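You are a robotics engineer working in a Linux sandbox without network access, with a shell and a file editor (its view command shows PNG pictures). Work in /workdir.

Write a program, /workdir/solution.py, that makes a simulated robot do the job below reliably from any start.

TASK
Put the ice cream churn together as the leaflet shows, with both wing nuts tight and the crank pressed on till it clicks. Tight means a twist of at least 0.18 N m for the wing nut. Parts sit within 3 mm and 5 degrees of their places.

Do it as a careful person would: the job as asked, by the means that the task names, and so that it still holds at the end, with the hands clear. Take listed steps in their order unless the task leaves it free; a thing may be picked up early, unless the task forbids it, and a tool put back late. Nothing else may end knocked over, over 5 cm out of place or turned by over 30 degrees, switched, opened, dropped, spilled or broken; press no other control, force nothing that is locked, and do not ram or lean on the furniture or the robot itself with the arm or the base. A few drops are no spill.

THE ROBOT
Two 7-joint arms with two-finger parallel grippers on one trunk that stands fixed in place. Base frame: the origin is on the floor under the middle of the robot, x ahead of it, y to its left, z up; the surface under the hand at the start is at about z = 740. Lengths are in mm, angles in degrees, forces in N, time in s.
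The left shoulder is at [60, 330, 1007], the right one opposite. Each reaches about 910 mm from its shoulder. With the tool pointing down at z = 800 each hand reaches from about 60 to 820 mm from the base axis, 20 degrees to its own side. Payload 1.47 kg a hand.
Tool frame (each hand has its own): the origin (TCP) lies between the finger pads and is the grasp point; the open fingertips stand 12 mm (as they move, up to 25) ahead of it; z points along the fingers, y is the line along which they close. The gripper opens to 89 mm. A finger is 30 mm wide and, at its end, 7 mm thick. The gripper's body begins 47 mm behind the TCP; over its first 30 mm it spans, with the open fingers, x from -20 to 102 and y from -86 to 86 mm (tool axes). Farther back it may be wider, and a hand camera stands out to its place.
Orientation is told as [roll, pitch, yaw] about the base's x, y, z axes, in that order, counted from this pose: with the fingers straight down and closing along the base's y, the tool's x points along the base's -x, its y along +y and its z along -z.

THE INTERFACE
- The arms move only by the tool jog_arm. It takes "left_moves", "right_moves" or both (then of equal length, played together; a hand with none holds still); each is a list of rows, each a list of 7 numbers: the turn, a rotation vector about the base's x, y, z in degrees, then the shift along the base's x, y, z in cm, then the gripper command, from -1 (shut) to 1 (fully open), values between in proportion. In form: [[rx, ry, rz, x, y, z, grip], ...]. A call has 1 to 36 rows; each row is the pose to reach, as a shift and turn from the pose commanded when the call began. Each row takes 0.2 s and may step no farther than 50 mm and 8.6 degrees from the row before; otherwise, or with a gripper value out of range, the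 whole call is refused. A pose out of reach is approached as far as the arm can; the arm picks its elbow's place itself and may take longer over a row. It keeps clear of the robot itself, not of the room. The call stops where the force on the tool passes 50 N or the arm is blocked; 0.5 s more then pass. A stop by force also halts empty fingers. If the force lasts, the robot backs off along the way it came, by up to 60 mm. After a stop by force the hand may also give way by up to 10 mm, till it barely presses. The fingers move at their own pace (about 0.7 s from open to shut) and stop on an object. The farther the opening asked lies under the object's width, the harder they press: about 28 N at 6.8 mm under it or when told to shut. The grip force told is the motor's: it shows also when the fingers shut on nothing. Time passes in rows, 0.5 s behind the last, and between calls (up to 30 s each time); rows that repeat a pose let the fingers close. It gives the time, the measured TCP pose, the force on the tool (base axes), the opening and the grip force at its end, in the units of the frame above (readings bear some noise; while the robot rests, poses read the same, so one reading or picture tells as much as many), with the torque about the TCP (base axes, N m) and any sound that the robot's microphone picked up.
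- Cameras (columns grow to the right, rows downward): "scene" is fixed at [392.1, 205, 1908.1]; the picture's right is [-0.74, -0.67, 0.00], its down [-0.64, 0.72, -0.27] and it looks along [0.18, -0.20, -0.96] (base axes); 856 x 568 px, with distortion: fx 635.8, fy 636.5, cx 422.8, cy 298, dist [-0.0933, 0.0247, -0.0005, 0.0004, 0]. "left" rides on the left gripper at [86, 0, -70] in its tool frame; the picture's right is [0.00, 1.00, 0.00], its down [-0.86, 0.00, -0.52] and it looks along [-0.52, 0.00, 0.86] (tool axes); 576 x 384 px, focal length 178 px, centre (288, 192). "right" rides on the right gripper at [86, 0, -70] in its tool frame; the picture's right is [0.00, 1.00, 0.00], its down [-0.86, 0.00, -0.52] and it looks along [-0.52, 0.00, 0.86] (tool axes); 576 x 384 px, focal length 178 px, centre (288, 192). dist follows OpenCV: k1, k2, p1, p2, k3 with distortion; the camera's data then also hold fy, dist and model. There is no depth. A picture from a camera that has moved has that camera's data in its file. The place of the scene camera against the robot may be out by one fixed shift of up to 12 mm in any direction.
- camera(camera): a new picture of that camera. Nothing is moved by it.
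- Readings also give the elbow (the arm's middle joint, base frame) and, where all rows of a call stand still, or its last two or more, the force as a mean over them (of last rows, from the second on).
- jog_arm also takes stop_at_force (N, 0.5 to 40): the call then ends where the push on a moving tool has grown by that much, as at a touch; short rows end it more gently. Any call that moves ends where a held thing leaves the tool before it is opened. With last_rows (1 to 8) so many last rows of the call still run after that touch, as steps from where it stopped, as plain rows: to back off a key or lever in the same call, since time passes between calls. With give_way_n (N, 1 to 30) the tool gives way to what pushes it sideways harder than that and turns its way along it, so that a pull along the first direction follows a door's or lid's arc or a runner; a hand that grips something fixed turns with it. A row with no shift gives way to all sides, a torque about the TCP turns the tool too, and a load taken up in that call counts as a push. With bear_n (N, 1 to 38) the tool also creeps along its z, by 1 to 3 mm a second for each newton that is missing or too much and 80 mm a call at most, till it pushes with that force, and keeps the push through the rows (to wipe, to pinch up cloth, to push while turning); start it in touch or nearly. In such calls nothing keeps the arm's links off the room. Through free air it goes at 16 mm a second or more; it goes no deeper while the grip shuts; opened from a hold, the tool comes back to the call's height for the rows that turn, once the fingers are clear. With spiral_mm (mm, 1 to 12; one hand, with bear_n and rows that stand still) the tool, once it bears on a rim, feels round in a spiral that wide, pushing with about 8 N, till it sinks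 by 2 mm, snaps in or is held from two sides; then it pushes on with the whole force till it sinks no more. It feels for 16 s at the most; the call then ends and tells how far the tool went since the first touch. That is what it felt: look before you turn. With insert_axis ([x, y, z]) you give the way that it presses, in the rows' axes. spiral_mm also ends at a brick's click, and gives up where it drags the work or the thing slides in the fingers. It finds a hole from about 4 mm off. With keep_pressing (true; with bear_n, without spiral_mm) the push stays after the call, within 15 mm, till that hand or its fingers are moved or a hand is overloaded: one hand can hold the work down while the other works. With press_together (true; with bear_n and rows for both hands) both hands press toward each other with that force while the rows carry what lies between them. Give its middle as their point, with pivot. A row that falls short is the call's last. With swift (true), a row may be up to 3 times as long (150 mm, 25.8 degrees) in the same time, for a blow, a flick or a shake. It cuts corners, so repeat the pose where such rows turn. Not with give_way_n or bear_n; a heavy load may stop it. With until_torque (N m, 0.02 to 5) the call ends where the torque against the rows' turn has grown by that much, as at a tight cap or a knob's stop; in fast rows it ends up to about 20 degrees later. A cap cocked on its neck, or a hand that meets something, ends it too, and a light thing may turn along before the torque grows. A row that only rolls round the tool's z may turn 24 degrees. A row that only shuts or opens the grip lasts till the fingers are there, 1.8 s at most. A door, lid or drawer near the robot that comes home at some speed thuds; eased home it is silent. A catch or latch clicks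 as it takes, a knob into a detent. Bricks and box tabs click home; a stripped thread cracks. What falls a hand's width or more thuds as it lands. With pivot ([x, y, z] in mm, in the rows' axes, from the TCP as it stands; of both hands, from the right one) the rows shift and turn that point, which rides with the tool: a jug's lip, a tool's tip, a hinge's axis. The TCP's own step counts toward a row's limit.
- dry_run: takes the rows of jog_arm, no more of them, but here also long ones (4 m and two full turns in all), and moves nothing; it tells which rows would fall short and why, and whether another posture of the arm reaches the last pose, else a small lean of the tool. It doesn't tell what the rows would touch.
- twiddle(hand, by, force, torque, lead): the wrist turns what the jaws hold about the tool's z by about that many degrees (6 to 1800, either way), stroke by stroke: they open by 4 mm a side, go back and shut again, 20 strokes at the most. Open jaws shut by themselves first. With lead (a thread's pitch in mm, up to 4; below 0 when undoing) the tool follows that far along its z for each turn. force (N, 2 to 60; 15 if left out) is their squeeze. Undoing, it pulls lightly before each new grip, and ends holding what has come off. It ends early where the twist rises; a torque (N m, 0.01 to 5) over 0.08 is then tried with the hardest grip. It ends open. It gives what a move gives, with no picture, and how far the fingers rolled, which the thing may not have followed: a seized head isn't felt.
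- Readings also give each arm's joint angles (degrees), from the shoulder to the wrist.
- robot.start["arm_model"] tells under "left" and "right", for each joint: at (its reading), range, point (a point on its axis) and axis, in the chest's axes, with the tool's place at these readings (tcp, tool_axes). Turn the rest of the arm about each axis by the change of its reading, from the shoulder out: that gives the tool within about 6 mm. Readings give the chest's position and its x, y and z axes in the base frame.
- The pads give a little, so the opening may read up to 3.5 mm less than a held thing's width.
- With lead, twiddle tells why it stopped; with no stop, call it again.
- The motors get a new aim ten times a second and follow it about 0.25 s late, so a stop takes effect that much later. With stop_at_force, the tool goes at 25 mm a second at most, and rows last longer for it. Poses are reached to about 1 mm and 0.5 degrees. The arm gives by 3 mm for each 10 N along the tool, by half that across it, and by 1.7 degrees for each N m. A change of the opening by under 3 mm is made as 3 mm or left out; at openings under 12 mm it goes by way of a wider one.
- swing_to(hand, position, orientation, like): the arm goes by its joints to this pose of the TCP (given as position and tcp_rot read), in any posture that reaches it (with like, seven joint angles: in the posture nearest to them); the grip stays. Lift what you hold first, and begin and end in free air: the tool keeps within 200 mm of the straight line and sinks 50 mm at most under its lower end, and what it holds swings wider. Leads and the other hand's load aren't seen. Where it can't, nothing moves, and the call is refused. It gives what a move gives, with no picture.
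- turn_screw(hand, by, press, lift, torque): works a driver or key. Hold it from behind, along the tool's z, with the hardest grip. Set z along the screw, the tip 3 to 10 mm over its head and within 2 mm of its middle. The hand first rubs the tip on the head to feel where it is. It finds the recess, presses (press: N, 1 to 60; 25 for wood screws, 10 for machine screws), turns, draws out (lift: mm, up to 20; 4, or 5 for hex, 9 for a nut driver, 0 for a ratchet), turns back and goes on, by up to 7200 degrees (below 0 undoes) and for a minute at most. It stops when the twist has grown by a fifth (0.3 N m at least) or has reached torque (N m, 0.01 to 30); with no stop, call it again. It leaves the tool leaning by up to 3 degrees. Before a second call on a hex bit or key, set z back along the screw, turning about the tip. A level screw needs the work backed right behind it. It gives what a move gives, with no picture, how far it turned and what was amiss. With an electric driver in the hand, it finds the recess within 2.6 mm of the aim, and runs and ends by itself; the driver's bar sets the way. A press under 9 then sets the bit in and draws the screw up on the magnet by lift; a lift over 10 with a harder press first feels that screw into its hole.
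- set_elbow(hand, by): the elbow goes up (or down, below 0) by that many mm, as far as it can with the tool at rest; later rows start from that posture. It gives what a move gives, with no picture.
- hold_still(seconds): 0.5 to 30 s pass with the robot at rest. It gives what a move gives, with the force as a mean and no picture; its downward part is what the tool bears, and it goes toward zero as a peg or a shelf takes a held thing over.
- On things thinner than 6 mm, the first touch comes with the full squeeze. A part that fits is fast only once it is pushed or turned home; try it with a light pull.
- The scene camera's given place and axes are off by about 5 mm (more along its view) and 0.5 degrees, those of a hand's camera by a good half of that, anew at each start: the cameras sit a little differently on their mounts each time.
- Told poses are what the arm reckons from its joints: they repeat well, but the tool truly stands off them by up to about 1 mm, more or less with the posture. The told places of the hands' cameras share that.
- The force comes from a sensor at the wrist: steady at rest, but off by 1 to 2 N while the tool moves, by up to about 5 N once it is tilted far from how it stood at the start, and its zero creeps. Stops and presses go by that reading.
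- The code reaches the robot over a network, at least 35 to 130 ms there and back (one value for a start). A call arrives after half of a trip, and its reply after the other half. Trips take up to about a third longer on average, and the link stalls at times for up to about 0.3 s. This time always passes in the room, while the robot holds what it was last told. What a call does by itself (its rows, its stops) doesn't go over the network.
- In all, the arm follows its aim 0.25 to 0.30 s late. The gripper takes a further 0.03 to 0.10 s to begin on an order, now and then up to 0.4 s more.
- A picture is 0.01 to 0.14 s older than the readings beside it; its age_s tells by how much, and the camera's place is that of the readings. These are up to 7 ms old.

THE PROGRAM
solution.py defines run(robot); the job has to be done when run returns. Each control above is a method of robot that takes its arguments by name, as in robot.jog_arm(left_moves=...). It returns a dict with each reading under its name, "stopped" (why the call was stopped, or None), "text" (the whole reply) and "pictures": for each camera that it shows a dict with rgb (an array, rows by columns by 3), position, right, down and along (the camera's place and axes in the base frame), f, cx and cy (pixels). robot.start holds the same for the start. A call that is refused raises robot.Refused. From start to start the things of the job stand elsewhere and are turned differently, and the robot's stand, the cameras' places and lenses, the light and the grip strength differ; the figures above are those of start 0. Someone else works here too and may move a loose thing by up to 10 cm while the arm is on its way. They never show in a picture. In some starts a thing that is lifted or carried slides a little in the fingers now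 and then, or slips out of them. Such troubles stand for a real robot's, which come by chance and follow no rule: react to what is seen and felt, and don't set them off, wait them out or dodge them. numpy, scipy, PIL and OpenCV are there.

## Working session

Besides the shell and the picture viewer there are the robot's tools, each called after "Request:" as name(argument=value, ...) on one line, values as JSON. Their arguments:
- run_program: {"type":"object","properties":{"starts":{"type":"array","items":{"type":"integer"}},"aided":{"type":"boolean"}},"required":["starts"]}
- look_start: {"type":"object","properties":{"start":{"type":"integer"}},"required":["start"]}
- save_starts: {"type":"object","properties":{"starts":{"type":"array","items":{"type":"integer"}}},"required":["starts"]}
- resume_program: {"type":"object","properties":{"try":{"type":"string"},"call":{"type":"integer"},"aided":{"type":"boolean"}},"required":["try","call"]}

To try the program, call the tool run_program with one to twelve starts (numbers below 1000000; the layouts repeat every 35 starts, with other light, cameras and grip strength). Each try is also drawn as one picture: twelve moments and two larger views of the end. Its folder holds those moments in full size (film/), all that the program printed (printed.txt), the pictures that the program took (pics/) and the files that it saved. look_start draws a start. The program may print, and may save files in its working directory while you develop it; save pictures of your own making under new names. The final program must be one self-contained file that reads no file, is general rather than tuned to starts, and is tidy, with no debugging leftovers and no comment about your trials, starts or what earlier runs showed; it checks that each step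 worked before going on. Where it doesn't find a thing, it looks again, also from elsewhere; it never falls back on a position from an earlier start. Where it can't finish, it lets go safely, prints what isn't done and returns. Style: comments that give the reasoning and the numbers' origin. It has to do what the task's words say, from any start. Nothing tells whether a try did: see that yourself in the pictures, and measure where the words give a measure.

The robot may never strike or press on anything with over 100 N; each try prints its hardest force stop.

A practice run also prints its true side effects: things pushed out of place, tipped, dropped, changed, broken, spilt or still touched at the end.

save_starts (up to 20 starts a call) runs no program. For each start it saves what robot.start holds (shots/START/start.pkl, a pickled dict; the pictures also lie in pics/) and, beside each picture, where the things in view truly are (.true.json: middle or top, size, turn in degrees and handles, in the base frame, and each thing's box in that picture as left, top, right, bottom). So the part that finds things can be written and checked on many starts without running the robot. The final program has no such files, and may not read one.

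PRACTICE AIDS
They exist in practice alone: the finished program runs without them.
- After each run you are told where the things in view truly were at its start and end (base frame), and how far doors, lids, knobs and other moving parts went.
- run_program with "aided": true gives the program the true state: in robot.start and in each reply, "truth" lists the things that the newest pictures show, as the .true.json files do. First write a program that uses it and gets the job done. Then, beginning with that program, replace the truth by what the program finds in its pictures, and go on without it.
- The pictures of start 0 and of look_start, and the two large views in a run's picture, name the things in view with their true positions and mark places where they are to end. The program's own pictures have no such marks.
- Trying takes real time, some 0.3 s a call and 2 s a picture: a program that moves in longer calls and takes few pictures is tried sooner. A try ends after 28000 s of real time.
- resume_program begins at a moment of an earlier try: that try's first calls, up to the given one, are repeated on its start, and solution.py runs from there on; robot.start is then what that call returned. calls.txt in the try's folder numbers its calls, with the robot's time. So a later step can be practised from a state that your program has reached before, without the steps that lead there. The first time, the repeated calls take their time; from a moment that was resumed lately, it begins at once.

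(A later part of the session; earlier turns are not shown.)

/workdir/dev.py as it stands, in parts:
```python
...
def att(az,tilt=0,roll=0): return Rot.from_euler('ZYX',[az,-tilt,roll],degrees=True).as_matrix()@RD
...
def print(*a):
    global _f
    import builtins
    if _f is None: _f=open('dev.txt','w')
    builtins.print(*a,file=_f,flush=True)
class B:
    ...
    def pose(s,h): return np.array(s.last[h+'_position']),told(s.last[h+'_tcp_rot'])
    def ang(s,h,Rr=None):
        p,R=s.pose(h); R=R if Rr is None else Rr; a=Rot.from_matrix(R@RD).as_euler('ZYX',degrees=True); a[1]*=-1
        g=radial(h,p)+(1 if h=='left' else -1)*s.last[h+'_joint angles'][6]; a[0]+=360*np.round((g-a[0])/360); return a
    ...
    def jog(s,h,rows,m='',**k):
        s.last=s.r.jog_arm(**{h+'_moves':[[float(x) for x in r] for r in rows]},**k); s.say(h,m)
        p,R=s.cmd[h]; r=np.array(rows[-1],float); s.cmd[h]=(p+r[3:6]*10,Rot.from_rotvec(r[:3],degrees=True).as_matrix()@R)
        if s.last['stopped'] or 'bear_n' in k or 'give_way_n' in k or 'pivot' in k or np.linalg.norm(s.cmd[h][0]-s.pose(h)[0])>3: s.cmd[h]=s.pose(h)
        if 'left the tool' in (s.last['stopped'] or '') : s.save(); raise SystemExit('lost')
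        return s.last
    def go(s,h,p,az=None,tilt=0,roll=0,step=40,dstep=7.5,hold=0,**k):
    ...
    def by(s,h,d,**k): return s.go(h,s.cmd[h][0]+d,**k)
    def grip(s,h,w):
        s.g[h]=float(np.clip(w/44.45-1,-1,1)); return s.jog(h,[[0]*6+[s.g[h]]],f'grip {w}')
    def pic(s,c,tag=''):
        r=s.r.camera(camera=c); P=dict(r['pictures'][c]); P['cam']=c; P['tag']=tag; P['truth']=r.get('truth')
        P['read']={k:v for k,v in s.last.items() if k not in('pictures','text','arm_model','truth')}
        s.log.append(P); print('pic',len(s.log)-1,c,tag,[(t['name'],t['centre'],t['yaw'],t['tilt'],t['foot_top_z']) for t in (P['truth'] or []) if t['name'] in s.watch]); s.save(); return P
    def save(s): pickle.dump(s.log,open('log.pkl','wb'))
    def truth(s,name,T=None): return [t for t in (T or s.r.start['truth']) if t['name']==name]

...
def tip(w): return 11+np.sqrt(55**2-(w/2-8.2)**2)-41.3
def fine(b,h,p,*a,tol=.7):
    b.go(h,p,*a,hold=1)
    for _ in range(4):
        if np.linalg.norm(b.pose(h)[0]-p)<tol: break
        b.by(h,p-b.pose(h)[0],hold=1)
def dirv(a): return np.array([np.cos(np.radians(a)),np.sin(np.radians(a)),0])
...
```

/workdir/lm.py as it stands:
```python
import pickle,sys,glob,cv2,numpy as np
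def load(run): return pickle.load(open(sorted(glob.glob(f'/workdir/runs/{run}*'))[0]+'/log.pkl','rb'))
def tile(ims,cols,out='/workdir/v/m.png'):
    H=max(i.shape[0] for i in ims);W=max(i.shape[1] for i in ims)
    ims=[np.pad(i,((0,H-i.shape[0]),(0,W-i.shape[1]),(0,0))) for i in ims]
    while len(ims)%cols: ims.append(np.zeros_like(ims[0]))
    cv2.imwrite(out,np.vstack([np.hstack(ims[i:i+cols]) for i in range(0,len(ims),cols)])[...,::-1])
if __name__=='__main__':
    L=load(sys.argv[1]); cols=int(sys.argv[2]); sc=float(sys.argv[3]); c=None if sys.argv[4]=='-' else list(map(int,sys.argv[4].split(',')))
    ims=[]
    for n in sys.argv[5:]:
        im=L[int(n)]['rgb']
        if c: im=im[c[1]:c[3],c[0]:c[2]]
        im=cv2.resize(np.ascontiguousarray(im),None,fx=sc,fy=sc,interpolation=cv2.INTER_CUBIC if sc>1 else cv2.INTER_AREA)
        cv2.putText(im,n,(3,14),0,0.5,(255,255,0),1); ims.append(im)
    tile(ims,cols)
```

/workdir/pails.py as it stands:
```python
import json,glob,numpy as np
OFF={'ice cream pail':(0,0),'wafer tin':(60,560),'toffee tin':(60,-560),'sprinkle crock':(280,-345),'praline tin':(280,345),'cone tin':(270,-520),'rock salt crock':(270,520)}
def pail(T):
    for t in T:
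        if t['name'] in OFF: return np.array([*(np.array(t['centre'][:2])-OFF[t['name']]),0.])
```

View /workdir/v/m.png

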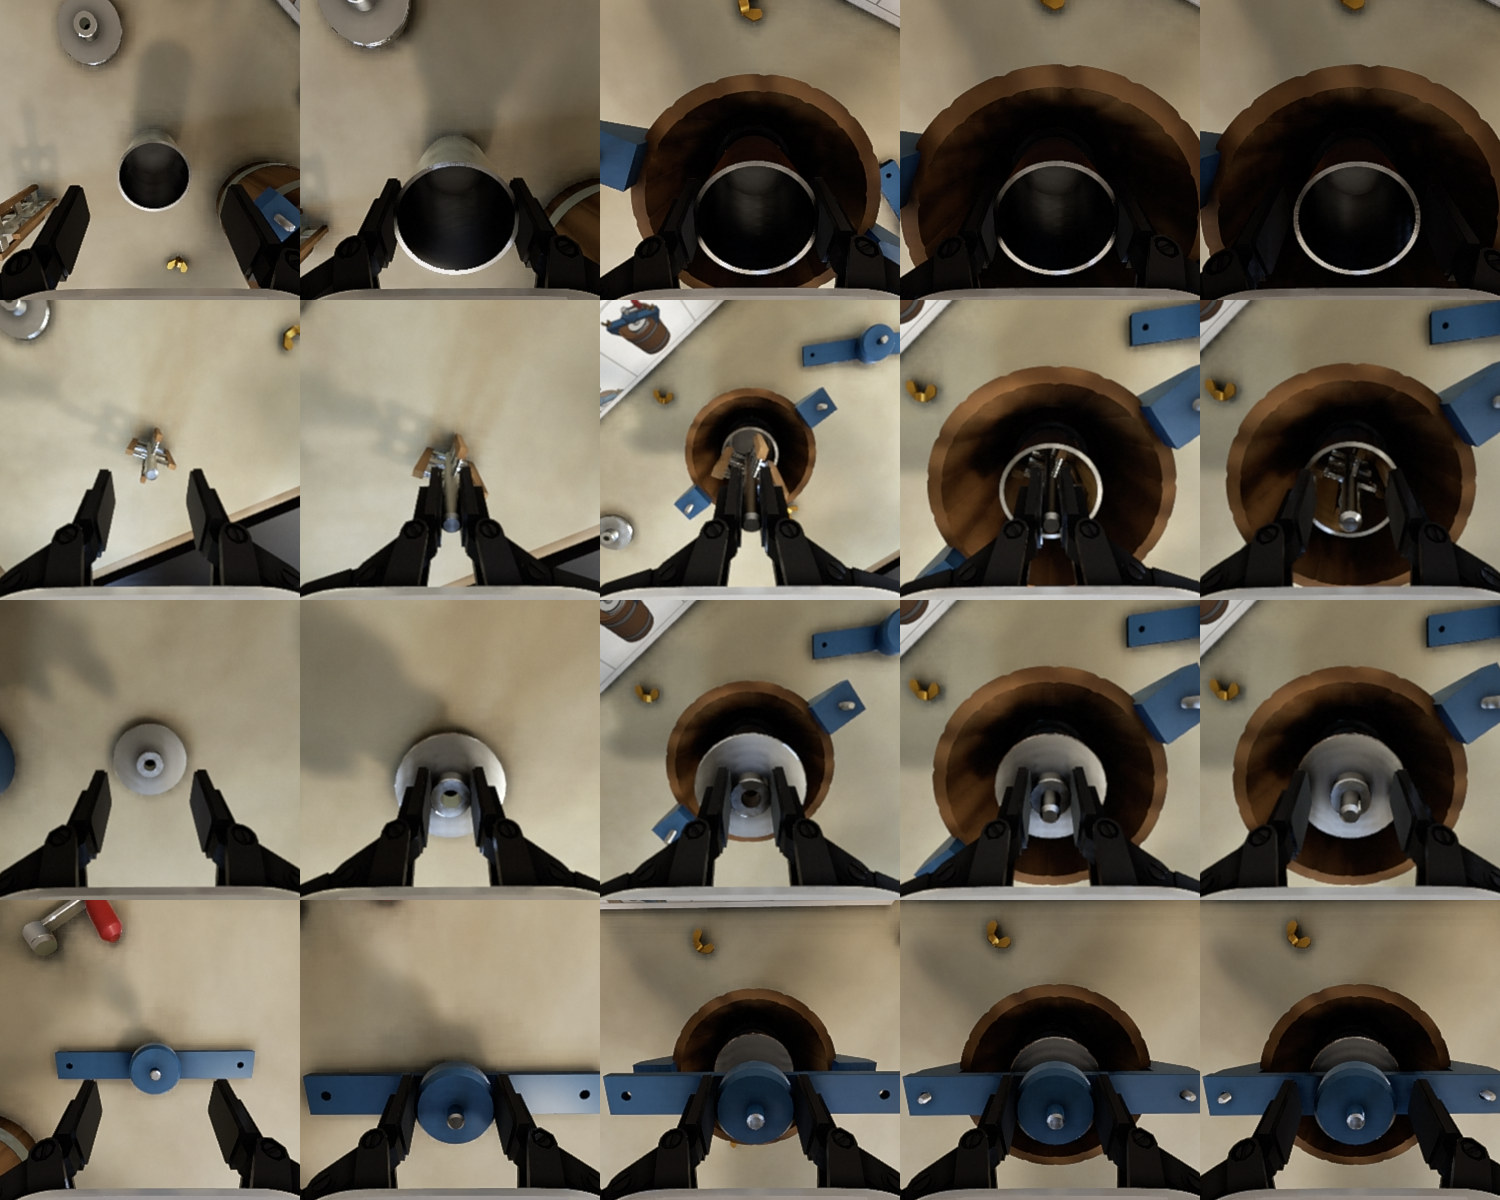

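```bash
cd /workdir; cp solution.py exp_four.py
cat > solution.py <<'E'
import sys; sys.path.insert(0,'/workdir')
from dev import *
def run(robot):
    b=B(robot); b.watch=('wing nut',); h='left'; o='right'; up=np.array([0,0,1.])
    b.grip(o,89)
    th=10; az=-156
    foot=np.array([435,-72,747.])-11*dirv(az)      # middle of the underside
    R=att(az,-th)
    c1=foot+28*dirv(az)-6*up
    p=c1-R@[15,0,tip(34)]
    G=R.T@(foot-p); 
    b.grip(h,50)
    b.go(h,[420,0,950],az,0);b.go(h,p+50*up,az,-th); b.pic(h,'pre'); fine(b,h,p,az,-th); b.grip(h,0); b.pic(h,'nut held')
    b.go(h,p+40*up,az,-th,step=20); b.pic(h,'lifted')
    b.go(h,[450,30,900],-100,0,step=25); 
    S=np.array([605,-3,891.3]); R=att(-40,90-th)
    q=S-R@G
    b.go(h,[520,60,950],-40,90-th)
    b.go(o,[500,-200,1020],60,30); b.go(o,[560,-110,980],60,65)
    b.go(h,q+30*up,-40,90-th); b.pic(h,'over'); b.pic(o,'over'); fine(b,h,q+4*up,-40,90-th); b.pic(h,'near'); b.pic(o,'near')
    b.jog(h,[[0]*6+[-1]]*5,'spiral',bear_n=5,spiral_mm=3,insert_axis=[0,0,-1]); b.pic(h,'on'); b.pic(o,'on')
    b.grip(h,50); b.pic(h,'released'); b.pic(o,'released')
    b.by(h,40*up); b.pic(h,'away'); b.pic(o,'away')
    b.save()
E
```

```text
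(no output)
```

Request:
resume_program(try="013_start2", call=88, aided=true)

```text
start 2: the program ran to its end; ended at 167 s after 31 calls; force stops 0; side effects: none; picture: runs/014_start2/film.png
truly, at the start (base frame, mm): cream can middle [559.0, 86.0, 792.0], turned 49.0 degrees; dasher middle [380.0, 177.0, 809.0], turned 44.0 degrees; can lid middle [633.0, 253.0, 752.0], turned 144.0 degrees; gear bridge middle [605.0, -358.0, 761.0], turned -121.0 degrees; wing nut middle [435.0, -72.0, 747.0], turned -66.0 degrees; wing nut middle [764.0, -28.0, 747.0], turned 41.0 degrees; crank middle [757.0, -362.0, 752.0], turned -91.0 degrees; ice cream pail middle [605.0, -100.0, 816.0], turned -90.0 degrees; toffee tin middle [665.0, -660.0, 790.0], turned -118.0 degrees
truly, at the end (base frame, mm): cream can middle [603.0, -94.0, 804.0], turned 32.0 degrees; can lid middle [603.0, -95.0, 861.0], turned 114.0 degrees; gear bridge middle [603.0, -94.0, 898.0], turned -90.0 degrees; wing nut middle [603.0, 2.0, 902.0], turned 47.0 degrees; wing nut middle [764.0, -28.0, 747.0], turned 41.0 degrees; crank middle [757.0, -362.0, 752.0], turned -91.0 degrees; ice cream pail middle [603.0, -95.0, 816.0], turned -90.0 degrees; leaflet middle [907.0, -86.0, 873.0], turned -90.0 degrees; praline tin middle [885.0, 245.0, 790.0], turned -73.0 degrees
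```

```bash
cd /workdir; cut -c1-420 runs/014*/dev.txt | tail -22; python3 lm.py 014 4 2 198,110,378,290 3 5 7 9 4 6 8 12
```

```text
pic 2 left lifted [('wing nut', [435.0, -71.0, 787.0], -66.0, 90, [780.0, 795.0]), ('wing nut', [764.0, -28.0, 747.0], 41.0, 90, [740.0, 754.0])]
134 l go 450.0 30.0 900.0|p 449.9 30.3 899.7|a -99.9 -0.2 -0.1|F -0.5 -0.3 -0.1|M 0.04 -0.08 0.01|o 34.0 28|J 70 10 -34 118 7 54 -68|e 1288|  
138 l go 520.0 60.0 950.0|p 520.4 59.9 950.6|a -39.6 79.8 -0.5|F -0.6 -0.6 0.2|M 0.05 0.02 0.12|o 34.0 28|J 60 -2 -34 146 160 45 -170|e 1301|  
140 r go 500.0 -200.0 1020.0|p 501.5 -200.6 1019.8|a 59.9 29.7 -0.2|F 0.3 -0.5 0.3|M 0.04 0.02 0.03|o 88.8 0|J 26 -17 -17 133 24 46 -65|e 1302|  
142 r go 560.0 -110.0 980.0|p 560.7 -110.4 980.2|a 59.8 64.4 0.1|F 0.3 -0.5 0.9|M -0.10 0.06 0.08|o 88.8 0|J 41 -1 -29 133 98 42 -126|e 1301|  
143 l go 589.5 10.0 938.7|p 590.0 9.9 938.4|a -39.4 79.7 -0.8|F -1.1 -0.2 0.2|M 0.05 0.01 0.15|o 34.0 28|J 64 16 -36 129 162 46 -159|e 1276|  
pic 3 left over [('wing nut', [605.0, -3.0, 932.0], 50.0, 0, [921.0, 943.0]), ('wing nut', [764.0, -28.0, 747.0], 41.0, 90, [740.0, 754.0])]
pic 4 right over [('wing nut', [605.0, -4.0, 932.0], 50.0, 0, [921.0, 944.0]), ('wing nut', [764.0, -28.0, 747.0], 41.0, 90, [740.0, 754.0])]
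145 l go 589.5 10.0 912.7|p 590.0 10.8 913.3|a -39.2 79.9 -0.9|F -0.1 -0.4 -0.2|M 0.01 0.00 0.06|o 34.0 28|J 63 20 -35 130 163 50 -159|e 1267|  
146 l go 589.0 9.2 912.1|p 589.6 9.8 911.6|a -39.2 79.8 -0.9|F -0.5 -0.5 -0.4|M -0.01 -0.04 0.11|o 34.0 28|J 63 21 -35 130 164 50 -159|e 1266|  
147 l go 588.9 9.4 913.2|p 589.5 9.5 912.9|a -39.2 79.9 -0.9|F -0.6 -0.7 -0.7|M -0.03 -0.08 0.15|o 34.0 28|J 63 20 -35 130 164 50 -159|e 1266|  
pic 5 left near [('wing nut', [605.0, -3.0, 907.0], 50.0, 0, [896.0, 918.0]), ('wing nut', [764.0, -28.0, 747.0], 41.0, 90, [740.0, 754.0])]
pic 6 right near [('wing nut', [605.0, -3.0, 907.0], 50.0, 0, [896.0, 918.0]), ('wing nut', [764.0, -28.0, 747.0], 41.0, 90, [740.0, 754.0])]
165 l spiral|p 588.7 15.8 907.9|a -42.5 80.5 -0.7|F 1.9 -3.2 0.0|M 0.00 -0.02 0.13|o 34.0 28|J 60 21 -35 131 158 54 -157|e 1265|  {'the left tool went since the first touch': '[-0.8, 6.1, -0.3]'}
pic 7 left on [('wing nut', [603.0, 2.0, 902.0], 47.0, 0, [891.0, 913.0]), ('wing nut', [764.0, -28.0, 747.0], 41.0, 90, [740.0, 754.0])]
pic 8 right on [('wing nut', [603.0, 2.0, 902.0], 47.0, 0, [891.0, 913.0]), ('wing nut', [764.0, -28.0, 747.0], 41.0, 90, [740.0, 754.0])]
166 l grip 50|p 588.8 18.2 908.0|a -42.5 80.5 -0.7|F -0.5 -0.9 0.0|M 0.02 -0.01 0.17|o 50.0 0|J 60 21 -35 131 158 54 -157|e 1265|  
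pic 9 left released [('wing nut', [603.0, 2.0, 902.0], 47.0, 0, [891.0, 913.0]), ('wing nut', [764.0, -28.0, 747.0], 41.0, 90, [740.0, 754.0])]
pic 10 right released [('wing nut', [603.0, 2.0, 902.0], 47.0, 0, [891.0, 913.0]), ('wing nut', [764.0, -28.0, 747.0], 41.0, 90, [740.0, 754.0])]
167 l go 588.7 15.8 947.9|p 588.5 17.9 947.8|a -41.4 80.4 -0.6|F -0.4 -0.2 0.1|M 0.01 0.00 0.07|o 50.0 0|J 61 14 -35 131 157 47 -158|e 1280|  
pic 11 left away [('wing nut', [603.0, 2.0, 902.0], 47.0, 0, [891.0, 913.0]), ('wing nut', [764.0, -28.0, 747.0], 41.0, 90, [740.0, 754.0])]
pic 12 right away [('wing nut', [603.0, 2.0, 902.0], 47.0, 0, [891.0, 913.0]), ('wing nut', [764.0, -28.0, 747.0], 41.0, 90, [740.0, 754.0])]
```

View /workdir/v/m.png

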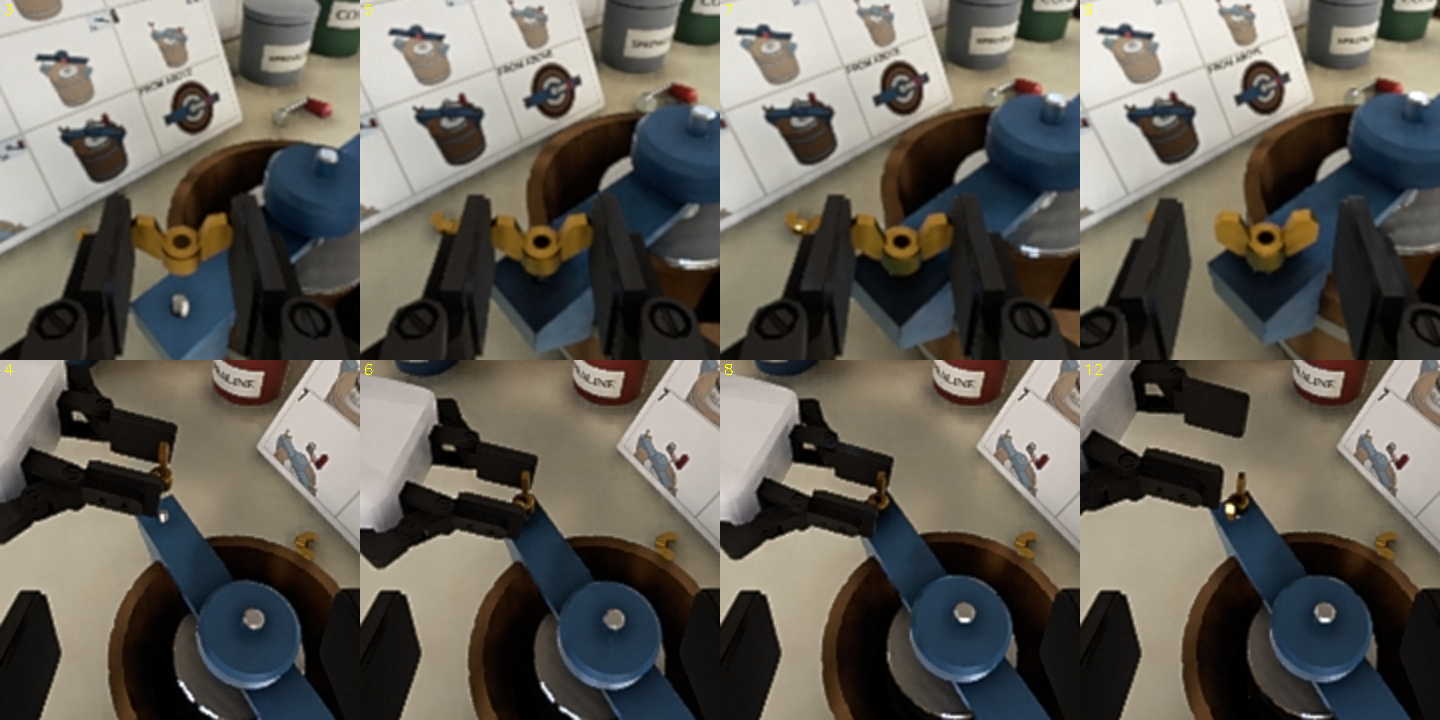

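```bash
cd /workdir; tail -1 runs/014*/calls.txt; cat > solution.py <<'E'
import sys; sys.path.insert(0,'/workdir')
from dev import *
def run(robot):
    b=B(robot); b.watch=('wing nut','ice cream pail'); h='left'; o='right'; up=np.array([0,0,1.])
    b.go(o,[480,-200,1020],60,60)
    S=np.array([603,2,0.]); z=927; az=47
    b.go(h,[560,30,980],-30,10); b.go(h,S+960*up,az,0); b.pic(h,'above')
    for k in range(16):
        if k==0: fine(b,h,S+z*up,az,0)
        else: b.go(h,S+z*up,az,0,dstep=22,hold=1)
        b.grip(h,0)
        r=b.jog(h,[[0,0,-12*i,0,0,-.05*i/15,-1] for i in range(1,16)],'turn',until_torque=.25); z-=.5
        if k%4==0 or r['stopped']: b.pic(h,'turned')
        if r['stopped']:
            r=robot.hold_still(seconds=.5); print(r['left_moment']); break
        b.grip(h,44)
    b.grip(h,44); b.by(h,40*up); b.pic(h,'end'); b.pic(o,'end')
E
```

```text
119 167.4 s camera
```

Request:
resume_program(try="014_start2", call=119, aided=true)

```text
start 2: the program ran to its end; ended at 289 s after 64 calls; force stops 0; side effects: none; picture: runs/015_start2/film.png
truly, at the start (base frame, mm): cream can middle [559.0, 86.0, 792.0], turned 49.0 degrees; dasher middle [380.0, 177.0, 809.0], turned 44.0 degrees; can lid middle [633.0, 253.0, 752.0], turned 144.0 degrees; gear bridge middle [605.0, -358.0, 761.0], turned -121.0 degrees; wing nut middle [435.0, -72.0, 747.0], turned -66.0 degrees; wing nut middle [764.0, -28.0, 747.0], turned 41.0 degrees; crank middle [757.0, -362.0, 752.0], turned -91.0 degrees; ice cream pail middle [605.0, -100.0, 816.0], turned -90.0 degrees; toffee tin middle [665.0, -660.0, 790.0], turned -118.0 degrees
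truly, at the end (base frame, mm): cream can middle [603.0, -94.0, 804.0], turned 33.0 degrees; can lid middle [603.0, -94.0, 861.0], turned 114.0 degrees; gear bridge middle [603.0, -94.0, 898.0], turned -90.0 degrees; wing nut middle [603.0, 2.0, 896.0], turned 34.0 degrees; wing nut middle [764.0, -28.0, 747.0], turned 41.0 degrees; crank middle [757.0, -362.0, 752.0], turned -91.0 degrees; ice cream pail middle [603.0, -95.0, 816.0], turned -90.0 degrees; leaflet middle [907.0, -86.0, 873.0], turned -90.0 degrees; praline tin middle [885.0, 245.0, 790.0], turned -73.0 degrees
[0.04, 0.01, -0.11]
```

```bash
cd /workdir; grep -E "turn\||^pic" runs/015*/dev.txt | cut -c1-330 | sed 's/|J [^|]*|e [0-9]*//; s/, (.wing nut., .764[^)]*)//'; tail -8 runs/015*/dev.txt | head -6| cut -c1-200;  python3 lm.py 015 4 2 198,110,378,290 0 1 2 5
```

```text
pic 0 left above [('wing nut', [603.0, 2.0, 902.0], 47.0, 0, [891.0, 913.0]), ('ice cream pail', [603.0, -95.0, 816.0], -90.0, 0, [740.0, 891.0])]
181 l turn|p 603.4 2.3 926.6|a -133.0 -0.0 0.2|F -0.1 0.1 0.1|M 0.00 0.00 0.01|o 4.0 26|  
pic 1 left turned [('wing nut', [603.0, 2.0, 901.0], -133.0, 0, [890.0, 912.0]), ('ice cream pail', [603.0, -95.0, 816.0], -90.0, 0, [740.0, 891.0])]
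190 l turn|p 603.0 2.1 925.6|a -133.0 -0.1 0.2|F -0.8 -0.2 -0.1|M 0.05 -0.08 0.00|o 4.0 26|  
199 l turn|p 603.2 2.3 925.6|a -133.1 0.1 0.2|F -0.3 -0.8 0.1|M 0.12 -0.04 0.02|o 4.0 26|  
208 l turn|p 603.4 2.5 925.0|a -133.1 -0.1 0.1|F -0.5 -0.3 0.0|M 0.08 -0.04 0.02|o 4.0 26|  
217 l turn|p 603.4 2.2 924.5|a -133.1 -0.0 0.2|F -0.3 -0.2 -0.1|M 0.07 -0.05 0.04|o 4.0 26|  
pic 2 left turned [('wing nut', [603.0, 2.0, 899.0], -133.0, 0, [888.0, 910.0]), ('ice cream pail', [603.0, -95.0, 816.0], -90.0, 0, [740.0, 891.0])]
226 l turn|p 603.9 2.7 923.8|a -133.3 -0.2 0.1|F 2.0 1.2 0.5|M 0.02 -0.04 0.02|o 4.0 26|  
235 l turn|p 603.2 2.3 923.0|a -133.0 -0.0 0.2|F -0.2 -0.1 0.0|M 0.03 -0.04 0.01|o 4.0 26|  
243 l turn|p 603.9 2.8 923.6|a -133.3 -0.2 -0.0|F 1.7 0.8 0.1|M 0.07 -0.08 0.02|o 4.0 26|  
252 l turn|p 603.6 2.2 922.6|a -133.3 -0.1 0.2|F 2.4 -0.2 -0.1|M 0.04 -0.04 0.04|o 4.0 26|  
pic 3 left turned [('wing nut', [603.0, 2.0, 897.0], -133.0, 0, [886.0, 908.0]), ('ice cream pail', [603.0, -95.0, 816.0], -90.0, 0, [740.0, 891.0])]
261 l turn|p 604.0 2.6 922.1|a -133.1 -0.1 0.1|F 2.1 0.7 0.0|M 0.23 -0.18 0.04|o 4.0 26|  
270 l turn|p 603.7 2.5 921.4|a -133.1 -0.1 0.3|F 3.3 -0.5 0.0|M 0.08 -0.01 0.04|o 4.0 26|  
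279 l turn|p 603.8 2.6 921.1|a -132.9 -0.1 0.1|F 2.5 0.4 -0.2|M 0.13 -0.07 0.17|o 4.0 26|  
285 l turn|p 602.7 1.7 921.1|a 33.7 -0.0 0.0|F 0.0 0.6 0.7|M -0.06 0.18 -0.20|o 4.0 27| stopped in row 3 (left hand): the torque grew by the amount asked; the commanded pose is now the measured one 
pic 4 left turned [('wing nut', [603.0, 2.0, 896.0], 33.0, 0, [885.0, 907.0]), ('ice cream pail', [603.0, -95.0, 816.0], -90.0, 0, [740.0, 891.0])]
pic 5 left end [('wing nut', [603.0, 2.0, 896.0], 34.0, 0, [885.0, 907.0]), ('ice cream pail', [603.0, -95.0, 816.0], -90.0, 0, [740.0, 891.0])]
pic 6 right end [('wing nut', [603.0, 2.0, 896.0], 34.0, 0, [885.0, 907.0]), ('ice cream pail', [603.0, -95.0, 816.0], -90.0, 0, [740.0, 891.0])]
282 l go 603.0 2.0 921.0|p 602.9 1.6 921.3|a 47.1 -0.0 0.0|F -0.2 -0.7 0.1|M 0.10 -0.03 0.02|o 44.1 0|J 62 44 -48 74 32 75 61|e 1193|  
284 l grip 0|p 602.8 1.6 921.1|a 47.1 -0.0 0.0|F -0.4 -0.5 0.1|M 0.12 -0.04 0.06|o 4.0 26|J 62 44 -48 74 32 75 61|e 1193|  
285 l turn|p 602.7 1.7 921.1|a 33.7 -0.0 0.0|F 0.0 0.6 0.7|M -0.06 0.18 -0.20|o 4.0 27|J 60 43 -45 75 30 74 49|e 1197| stopped in row 3 (left hand): the torque grew by the amount asked; the commanded 
pic 4 left turned [('wing nut', [603.0, 2.0, 896.0], 33.0, 0, [885.0, 907.0]), ('wing nut', [764.0, -28.0, 747.0], 41.0, 90, [740.0, 754.0]), ('ice cream pail', [603.0, -95.0, 816.0], -90.0, 0, [740.0
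287 l grip 44|p 602.7 1.7 921.1|a 34.0 -0.0 0.0|F 0.0 -0.4 0.0|M 0.07 0.00 0.01|o 44.1 0|J 60 43 -45 75 30 74 49|e 1197|  
289 l go 602.7 1.7 961.1|p 603.0 1.9 960.9|a 34.0 -0.0 0.0|F -0.3 -0.6 -0.1|M 0.09 -0.04 0.01|o 44.1 0|J 59 41 -45 70 28 80 51|e 1202|  
```

View /workdir/v/m.png

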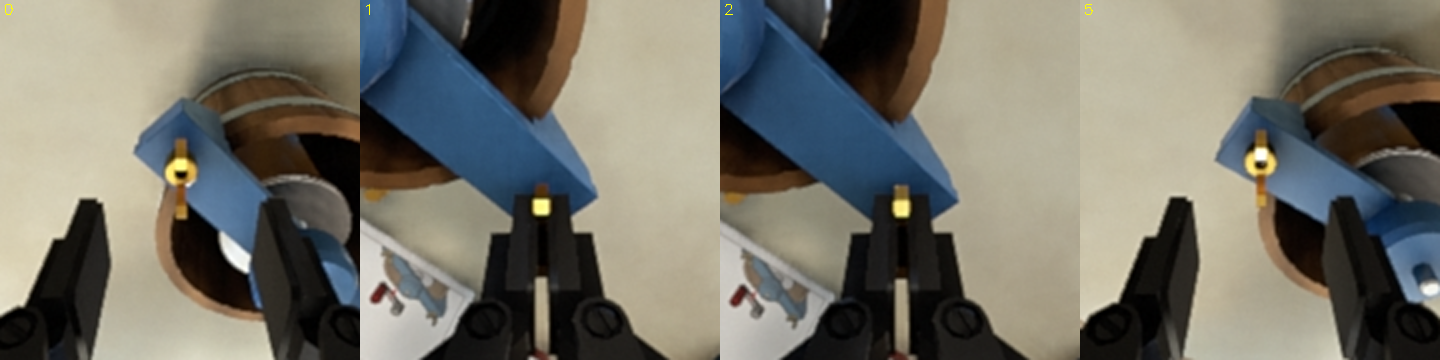

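```bash
cd /workdir; tail -16 runs/015*/calls.txt | head -9; cat > solution.py <<'E'
import sys; sys.path.insert(0,'/workdir')
from dev import *
import dev
def run(robot):
    b=B(robot); h='left'; b.g[h]=-1
    def m(tag):
        r=robot.hold_still(seconds=.5); dev.print('M',tag,round(b.ang(h)[0],1),b.last['left_moment'],r['left_moment'])
    m('start')
    for k in range(40):
        d=30 if k<3 else 6
        b.jog(h,[[0,0,-d*i/3,0,0,0,-1] for i in (1,2,3,3)],'turn'); m(k)
        if b.last['left_moment'][2]>.4: break
    for k in range(3): m('rest')
    b.grip(h,44); m('open')
    dev.print(robot.dry_run(left_moves=[[0,0,0,0,0,5,1],[0,0,0,40,0,5,1]]))
E
```

```text
168 266.1 s jog_arm
169 269.8 s jog_arm
170 271.1 s jog_arm
171 273.7 s jog_arm
172 275.0 s jog_arm
173 278.6 s jog_arm
174 279.9 s jog_arm
175 282.5 s jog_arm
176 283.8 s jog_arm
```

Request:
resume_program(try="015_start2", call=172)

```text
start 2: the program ran to its end; ended at 341 s after 53 calls; force stops 0; side effects: none; picture: runs/016_start2/film.png
truly, at the start (base frame, mm): cream can middle [559.0, 86.0, 792.0], turned 49.0 degrees; dasher middle [380.0, 177.0, 809.0], turned 44.0 degrees; can lid middle [633.0, 253.0, 752.0], turned 144.0 degrees; gear bridge middle [605.0, -358.0, 761.0], turned -121.0 degrees; wing nut middle [435.0, -72.0, 747.0], turned -66.0 degrees; wing nut middle [764.0, -28.0, 747.0], turned 41.0 degrees; crank middle [757.0, -362.0, 752.0], turned -91.0 degrees; ice cream pail middle [605.0, -100.0, 816.0], turned -90.0 degrees; toffee tin middle [665.0, -660.0, 790.0], turned -118.0 degrees
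truly, at the end (base frame, mm): cream can middle [603.0, -94.0, 804.0], turned 33.0 degrees; can lid middle [602.0, -94.0, 861.0], turned 114.0 degrees; gear bridge middle [603.0, -94.0, 898.0], turned -90.0 degrees; wing nut middle [603.0, 2.0, 896.0], turned 18.0 degrees; wing nut middle [764.0, -28.0, 747.0], turned 41.0 degrees; crank middle [757.0, -362.0, 752.0], turned -91.0 degrees; ice cream pail middle [603.0, -95.0, 816.0], turned -90.0 degrees; leaflet middle [907.0, -86.0, 873.0], turned -90.0 degrees; praline tin middle [885.0, 245.0, 790.0], turned -73.0 degrees
```

```bash
cd /workdir; grep -E "^M|^\{" runs/016*/dev.txt | cut -c1-1200
```

```text
M start 46.8 [0.05, -0.05, -0.01] [0.04, -0.04, -0.01]
M 0 17.1 [-0.02, -0.02, -0.01] [-0.05, 0.01, -0.01]
M 1 -13.1 [0.05, -0.11, 0.05] [0.07, -0.08, 0.04]
M 2 -43.3 [0.08, -0.04, 0.04] [0.08, -0.01, 0.02]
M 3 -49.2 [0.08, -0.01, 0.04] [0.05, 0.01, 0.03]
M 4 -54.9 [0.09, -0.02, 0.04] [0.06, -0.02, 0.04]
M 5 -60.9 [0.24, 0.16, 0.02] [0.23, 0.17, 0.02]
M 6 -67.1 [0.08, 0.02, 0.03] [0.08, 0.03, 0.03]
M 7 -73.0 [0.29, 0.03, 0.05] [0.08, -0.02, 0.03]
M 8 -78.8 [0.11, 0.01, 0.04] [0.11, 0.0, 0.05]
M 9 -85.1 [0.1, -0.04, 0.03] [0.09, -0.05, 0.03]
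M 10 -90.9 [0.18, -0.05, 0.04] [0.19, -0.02, 0.04]
M 11 -96.8 [0.08, -0.02, 0.04] [0.07, -0.04, 0.04]
M 12 -103.2 [0.22, -0.05, 0.0] [0.18, -0.05, 0.03]
M 13 -108.8 [0.16, -0.09, 0.04] [0.17, -0.08, 0.05]
M 14 -115.1 [0.08, 0.04, 0.04] [0.1, 0.04, 0.04]
M 15 -120.9 [0.23, -0.08, 0.02] [0.25, -0.09, 0.04]
M 16 -126.9 [0.14, -0.07, 0.1] [0.01, 0.0, 0.04]
M 17 -132.9 [0.08, 0.0, 0.08] [0.04, 0.05, 0.11]
M 18 -138.8 [0.0, -0.03, 0.19] [-0.02, -0.05, 0.14]
M 19 -144.7 [0.26, -0.26, 0.24] [0.13, -0.11, 0.2]
M 20 -150.4 [0.09, 0.02, 0.33] [0.11, 0.01, 0.26]
M 21 -156.5 [0.04, 0.15, 0.37] [0.14, -0.12, 0.27]
M 22 -162.0 [0.13, -0.09, 0.44] [0.02, 0.15, 0.36]
M rest -162.0 [0.13, -0.09, 0.44] [0.07, -0.03, 0.28]
M rest -162.0 [0.13, -0.09, 0.44] [0.1, -0.05, 0.21]
M rest -162.0 [0.13, -0.09, 0.44] [0.11, -0.02, 0.19]
M open -163.0 [0.04, -0.01, 0.01] [0.05, -0.03, 0.01]
{'stopped': None, 'text': 'left hand would fall short: row 2 (row 2: the arm is stretched; short by 336.0 mm and 0.0 degrees; no clear posture reaches the last pose from here)', 'left hand would fall short': 'row 2 (row 2: the arm is stretched; short by 336.0 mm and 0.0 degrees; no clear posture reaches the last pose from here)', 'pictures': {}}
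```

```bash
cd /workdir; grep -c heard runs/016*/dev.txt
sed -n 106,114p runs/014*/calls.txt; cat > solution.py <<'E'
import sys; sys.path.insert(0,'/workdir')
from dev import *
import dev
def run(robot):
    b=B(robot); b.watch=('wing nut','ice cream pail'); h='left'; b.g[h]=-1; up=np.array([0,0,1.])
    p0=b.pose(h)[0]; a=b.ang(h)
    for d in (3.5,2.5,1.8,1.2,0):
        dev.print('--',d)
        fine(b,h,p0+[0,-d,0],*a)
        b.jog(h,[[0]*6+[-1]]*8,'bear',bear_n=3,insert_axis=[0,0,-1]); b.pic('right','on')
        for s in (1.2,-2.4,1.2): b.by(h,[s,0,0],hold=2)
        b.by(h,5*up,hold=2); b.pic('right','up')
E
```

```text
0
106 144.6 s jog_arm
107 145.7 s jog_arm
108 146.7 s jog_arm
109 146.8 s camera
110 146.9 s camera
111 164.6 s jog_arm
112 164.7 s camera
113 164.8 s camera
114 165.9 s jog_arm
```

Request:
resume_program(try="014_start2", call=110, aided=true)

```text
start 2: the program ran to its end; ended at 205 s after 54 calls; force stops 0; side effects: icechurn nut0 is still touched; picture: runs/017_start2/film.png
truly, at the start (base frame, mm): cream can middle [559.0, 86.0, 792.0], turned 49.0 degrees; dasher middle [380.0, 177.0, 809.0], turned 44.0 degrees; can lid middle [633.0, 253.0, 752.0], turned 144.0 degrees; gear bridge middle [605.0, -358.0, 761.0], turned -121.0 degrees; wing nut middle [435.0, -72.0, 747.0], turned -66.0 degrees; wing nut middle [764.0, -28.0, 747.0], turned 41.0 degrees; crank middle [757.0, -362.0, 752.0], turned -91.0 degrees; ice cream pail middle [605.0, -100.0, 816.0], turned -90.0 degrees; toffee tin middle [665.0, -660.0, 790.0], turned -118.0 degrees
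truly, at the end (base frame, mm): cream can middle [602.0, -100.0, 804.0], turned 33.0 degrees; can lid middle [603.0, -101.0, 861.0], turned 115.0 degrees; gear bridge middle [602.0, -100.0, 898.0], turned -90.0 degrees; wing nut middle [604.0, -2.0, 905.0], turned 51.0 degrees; wing nut middle [764.0, -28.0, 747.0], turned 41.0 degrees; crank middle [757.0, -362.0, 752.0], turned -91.0 degrees; ice cream pail middle [602.0, -99.0, 816.0], turned -90.0 degrees; leaflet middle [907.0, -86.0, 873.0], turned -90.0 degrees; praline tin middle [885.0, 245.0, 790.0], turned -73.0 degrees
```

```bash
cd /workdir; cat runs/017*/dev.txt | sed 's/|o [^|]*|J [^|]*|e [0-9]*//; s/, (.wing nut., .764[^)]*)//; s/|a [^|]*//' | cut -c1-200
```

```text
-- 3.5
148 l go 589.7 6.2 912.9|p 589.3 6.0 913.9|F -0.7 -0.3 -0.3|M -0.01 -0.03 0.10|  
149 l go 590.1 6.4 911.9|p 588.9 6.2 912.6|F -0.5 -0.6 -0.4|M -0.01 -0.04 0.11|  
150 l go 590.9 6.4 912.2|p 590.1 6.6 912.4|F -0.7 -0.3 -0.1|M 0.02 -0.01 0.11|  
151 l go 590.5 6.0 912.7|p 590.4 5.4 913.8|F -0.7 -0.4 -0.2|M 0.01 -0.02 0.11|  
152 l go 589.8 6.8 911.8|p 589.0 6.4 912.5|F -0.3 -0.4 0.4|M 0.07 0.05 0.08|  
154 l bear|p 589.5 6.5 908.6|F -1.4 0.3 3.5|M 0.01 -0.02 0.07|  
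pic 0 right on [('wing nut', [605.0, -7.0, 903.0], 50.0, 0, [891.0, 914.0]), ('ice cream pail', [605.0, -100.0, 816.0], -90.0, 0, [740.0, 891.0])]
156 l go 590.7 6.5 908.6|p 590.2 6.3 908.7|F -1.9 -0.2 3.4|M -0.03 -0.05 0.08|  
157 l go 588.3 6.5 908.6|p 589.3 6.2 908.6|F 0.8 0.0 2.6|M 0.00 -0.06 0.08|  
158 l go 589.5 6.5 908.6|p 589.4 6.2 908.6|F -1.5 0.6 3.3|M -0.02 -0.06 0.04|  
160 l go 589.5 6.5 913.6|p 589.1 7.3 911.4|F -0.6 -0.8 -0.3|M 0.02 -0.03 0.15|  
pic 1 right up [('wing nut', [604.0, -6.0, 905.0], 50.0, 0, [894.0, 916.0]), ('ice cream pail', [605.0, -100.0, 816.0], -90.0, 0, [740.0, 891.0])]
-- 2.5
161 l go 589.7 7.2 912.9|p 589.1 7.3 911.5|F -0.4 -1.0 -0.2|M 0.02 -0.01 0.15|  
162 l go 590.3 7.1 914.3|p 590.0 7.8 912.6|F -0.5 -0.5 -0.3|M 0.00 -0.03 0.11|  
163 l go 590.0 6.5 914.6|p 589.4 6.3 912.7|F -0.6 -0.4 -0.4|M -0.01 -0.04 0.10|  
164 l go 590.3 7.4 914.8|p 590.1 8.0 912.7|F -0.6 -0.7 -0.6|M -0.02 -0.06 0.14|  
165 l go 589.9 6.6 915.0|p 589.6 6.4 913.7|F -0.8 -0.3 -0.2|M 0.01 -0.02 0.11|  
167 l bear|p 590.1 6.1 908.6|F -0.6 -0.9 2.4|M -0.04 -0.10 0.13|  
pic 2 right on [('wing nut', [605.0, -7.0, 903.0], 50.0, 0, [891.0, 914.0]), ('ice cream pail', [605.0, -100.0, 816.0], -90.0, 0, [740.0, 891.0])]
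169 l go 591.3 6.1 908.6|p 590.5 6.0 908.7|F -2.1 -0.2 3.0|M -0.06 -0.11 0.12|  
170 l go 588.9 6.1 908.6|p 589.0 6.7 908.7|F -1.1 0.2 3.0|M -0.03 -0.08 0.11|  
171 l go 590.1 6.1 908.6|p 589.1 6.6 908.7|F -1.8 0.4 3.5|M -0.01 -0.05 0.11|  
172 l go 590.1 6.1 913.6|p 589.3 6.6 911.5|F -0.3 -0.4 0.0|M 0.04 0.02 0.07|  
pic 3 right up [('wing nut', [605.0, -6.0, 905.0], 50.0, 0, [894.0, 917.0]), ('ice cream pail', [605.0, -100.0, 816.0], -90.0, 0, [740.0, 891.0])]
-- 1.8
174 l go 589.7 7.9 912.9|p 589.3 9.8 909.9|F -0.4 0.9 -2.2|M 0.04 -0.09 0.15|  
175 l go 589.7 7.9 912.9|p 589.9 6.1 914.2|F -0.9 -1.0 -0.2|M 0.03 -0.03 0.19|  
176 l go 589.5 9.7 911.6|p 589.0 8.8 912.8|F -0.6 -0.6 -0.2|M 0.01 -0.02 0.13|  
177 l go 590.2 8.8 911.7|p 589.5 7.6 912.6|F -0.6 -0.3 -0.2|M 0.01 -0.01 0.10|  
179 l bear|p 590.3 9.3 909.8|F -2.9 3.0 2.4|M 0.00 -0.03 0.10|  
pic 4 right on [('wing nut', [605.0, -3.0, 902.0], 49.0, 0, [891.0, 913.0]), ('ice cream pail', [604.0, -100.0, 816.0], -91.0, 0, [740.0, 892.0])]
180 l go 591.5 9.3 909.8|p 590.4 9.3 909.8|F -4.4 3.1 2.8|M -0.01 -0.03 0.09|  
182 l go 589.1 9.3 909.8|p 590.3 9.3 909.8|F 0.2 1.9 1.4|M -0.01 -0.05 0.14|  
183 l go 590.3 9.3 909.8|p 590.3 9.3 909.8|F -0.9 2.3 2.2|M 0.00 -0.04 0.14|  
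184 l go 590.3 9.3 914.8|p 589.6 7.4 914.0|F -0.3 -0.4 0.1|M 0.04 0.02 0.07|  
pic 5 right up [('wing nut', [604.0, -5.0, 906.0], 48.0, 0, [895.0, 917.0]), ('ice cream pail', [604.0, -100.0, 816.0], -91.0, 0, [740.0, 891.0])]
-- 1.2
185 l go 589.7 8.5 912.9|p 589.4 6.9 911.3|F -0.8 -0.8 0.4|M 0.08 0.05 0.17|  
186 l go 590.0 10.1 914.5|p 589.9 8.2 913.4|F -0.2 -0.6 0.0|M 0.03 0.01 0.09|  
189 l bear|p 590.7 9.0 910.8|F -0.1 1.0 2.5|M 0.02 -0.10 0.15|  
pic 6 right on [('wing nut', [604.0, -2.0, 902.0], 52.0, 0, [891.0, 913.0]), ('ice cream pail', [603.0, -99.0, 816.0], -91.0, 0, [740.0, 891.0])]
190 l go 591.9 9.0 910.8|p 590.8 9.0 910.9|F -3.0 2.2 4.0|M 0.02 -0.03 0.13|  
191 l go 589.5 9.0 910.8|p 590.7 9.0 910.9|F 1.8 1.0 2.5|M -0.02 0.02 0.15|  
192 l go 590.7 9.0 910.8|p 590.8 9.0 910.9|F 0.3 1.0 2.9|M -0.03 0.00 0.15|  
194 l go 590.7 9.0 915.8|p 589.7 8.2 913.8|F -0.2 -0.6 -0.3|M 0.01 -0.01 0.09|  
pic 7 right up [('wing nut', [603.0, -3.0, 905.0], 51.0, 0, [894.0, 916.0]), ('ice cream pail', [603.0, -99.0, 816.0], -91.0, 0, [740.0, 891.0])]
-- 0
195 l go 589.7 9.7 912.9|p 588.9 9.1 911.3|F 0.6 0.0 0.6|M 0.00 -0.03 0.11|  
196 l go 590.5 10.3 914.5|p 589.6 9.6 912.1|F -0.9 -0.4 0.0|M 0.04 0.02 0.09|  
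197 l go 590.6 10.4 915.3|p 589.9 9.6 913.3|F -0.7 -0.8 -0.1|M 0.03 -0.01 0.16|  
199 l bear|p 589.6 9.1 911.1|F -0.5 -1.1 3.1|M -0.03 -0.01 0.15|  
pic 8 right on [('wing nut', [603.0, -2.0, 902.0], 51.0, 0, [891.0, 913.0]), ('ice cream pail', [602.0, -99.0, 816.0], -90.0, 0, [740.0, 891.0])]
201 l go 590.8 9.1 911.1|p 589.7 9.1 911.1|F -3.2 0.0 3.9|M -0.05 0.01 0.12|  
202 l go 588.4 9.1 911.1|p 589.2 9.2 911.1|F -0.1 -0.7 2.8|M -0.05 -0.06 0.17|  
203 l go 589.6 9.1 911.1|p 589.4 9.0 911.1|F -1.2 -0.3 3.2|M -0.04 -0.03 0.13|  
204 l go 589.6 9.1 916.1|p 590.2 10.1 914.5|F -0.8 -0.6 -0.5|M -0.01 -0.05 0.15|  
pic 9 right up [('wing nut', [604.0, -2.0, 905.0], 51.0, 0, [894.0, 916.0]), ('ice cream pail', [602.0, -99.0, 816.0], -90.0, 0, [740.0, 891.0])]
```

```bash
cd /workdir
python3 - <<'E'
import pickle,collections,json,glob
from pails import pail
C=collections.defaultdict(list)
for s in range(35):
    T=[]
    for f in glob.glob(f'shots/{s}/pics/*.true.json'):
        j=json.load(open(f)); T+= j if isinstance(j,list) else j.get('things',[])
    p=pail(T); C[tuple(p[:2]) if p is not None else None].append(s)
for k,v in C.items(): print(k and [float(x) for x in k],v)
E
tail -1 runs/015*/calls.txt
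cat > solution.py <<'E'
import sys; sys.path.insert(0,'/workdir')
from dev import *
import dev
def run(robot):
    b=B(robot); b.watch=('crank','ice cream pail'); h='right'; o='left'; up=np.array([0,0,1.])
    b.go(o,[450,200,1050],0,0)
    foot=np.array([779.6,-330.4,752]); az=179; R=att(az,-25)
    p=foot+33*dirv(az)-10.5*up-R@[15,0,tip(24)]; G=R.T@(foot-p)
    b.go(h,[550,-330,950],90,0); b.grip(h,44); b.go(h,p+60*up,az,-25); b.pic(h,'pre'); fine(b,h,p,az,-25); b.grip(h,0); b.pic(h,'held')
    b.go(h,p+50*up,az,-25,step=20); b.go(h,[600,-400,850],0,0,step=25); W=np.array([640,-400,740.]); q=W-att(0,65)@G
    b.go(h,q+50*up,0,65); b.pic(h,'turned'); b.go(h,q+6*up,0,65); b.go(h,q-3*up,0,65,stop_at_force=3); b.pic(h,'down'); b.grip(h,44); b.pic(h,'released'); b.by(h,70*up)
    b.go(h,W+100*up,0,0); b.pic(h,'standing')
    t=b.truth('crank',b.log[-1]['truth'])[0]; foot=np.array([*t['centre'][:2],740])-32*dirv(t['yaw'])
    az=t['yaw']-90+(0 if t['yaw']>0 else 180); dev.print(foot,az)
    az=t['yaw']+90; az-=360*(az>175)
    R=att(az,0); p=foot+(5+tip(24))*up; G=R.T@(foot-p)
    b.go(h,p+60*up,az,0); b.pic(h,'pre2'); fine(b,h,p,az,0); b.grip(h,0); b.pic(h,'held2')
    b.go(h,p+60*up,az,0,step=20); b.go(h,[600,-300,980],0,0,step=25)
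    S=np.array([603,-94.5,919]); q=S-att(0,0)@G
    b.go(h,q+25*up,0,0,step=25); b.pic(h,'over'); fine(b,h,q+3*up,0,0); b.pic(h,'near')
    b.jog(h,[[0]*6+[-1]]*8,'bear',bear_n=4); b.pic(h,'on')
    for F in (10,18,26,34):
        r=b.jog(h,[[0]*6+[-1]]*6,'bear',bear_n=F); b.pic(h,'on')
        if r.get('heard'): break
    b.grip(h,44); b.by(h,40*up); b.pic(h,'done')
E
```

```text
[655.0, 0.0] [0, 13, 17, 18]
[655.0, -100.0] [1, 7, 23]
[605.0, -100.0] [2, 11, 29, 33]
None [3, 26, 27, 34]
[655.0, -50.0] [4, 19, 30]
[605.0, 0.0] [5]
[605.0, 100.0] [6, 10, 25, 31]
[655.0, -150.0] [8]
[705.0, -50.0] [9]
[705.0, 0.0] [12]
[605.0, 50.0] [14, 24, 28, 32]
[655.0, 50.0] [15, 20]
[655.0, 100.0] [16]
[605.0, -50.0] [21, 22]
183 288.8 s camera
```

Request:
resume_program(try="015_start2", call=183, aided=true)

```text
start 2: the program ran to its end; ended at 356 s after 44 calls; force stops 0; side effects: none; picture: runs/018_start2/film.png
truly, at the start (base frame, mm): cream can middle [559.0, 86.0, 792.0], turned 49.0 degrees; dasher middle [380.0, 177.0, 809.0], turned 44.0 degrees; can lid middle [633.0, 253.0, 752.0], turned 144.0 degrees; gear bridge middle [605.0, -358.0, 761.0], turned -121.0 degrees; wing nut middle [435.0, -72.0, 747.0], turned -66.0 degrees; wing nut middle [764.0, -28.0, 747.0], turned 41.0 degrees; crank middle [757.0, -362.0, 752.0], turned -91.0 degrees; ice cream pail middle [605.0, -100.0, 816.0], turned -90.0 degrees; toffee tin middle [665.0, -660.0, 790.0], turned -118.0 degrees
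truly, at the end (base frame, mm): cream can middle [603.0, -94.0, 804.0], turned 33.0 degrees; dasher middle [604.0, -94.0, 825.0], turned 32.0 degrees; can lid middle [603.0, -94.0, 861.0], turned 114.0 degrees; gear bridge middle [603.0, -94.0, 898.0], turned -90.0 degrees; wing nut middle [603.0, 2.0, 896.0], turned 34.0 degrees; wing nut middle [764.0, -28.0, 747.0], turned 41.0 degrees; crank middle [603.0, -125.0, 929.0], turned -90.0 degrees; ice cream pail middle [603.0, -95.0, 816.0], turned -90.0 degrees; leaflet middle [907.0, -86.0, 873.0], turned -90.0 degrees; wafer tin middle [665.0, 460.0, 800.0], turned -62.0 degrees
```

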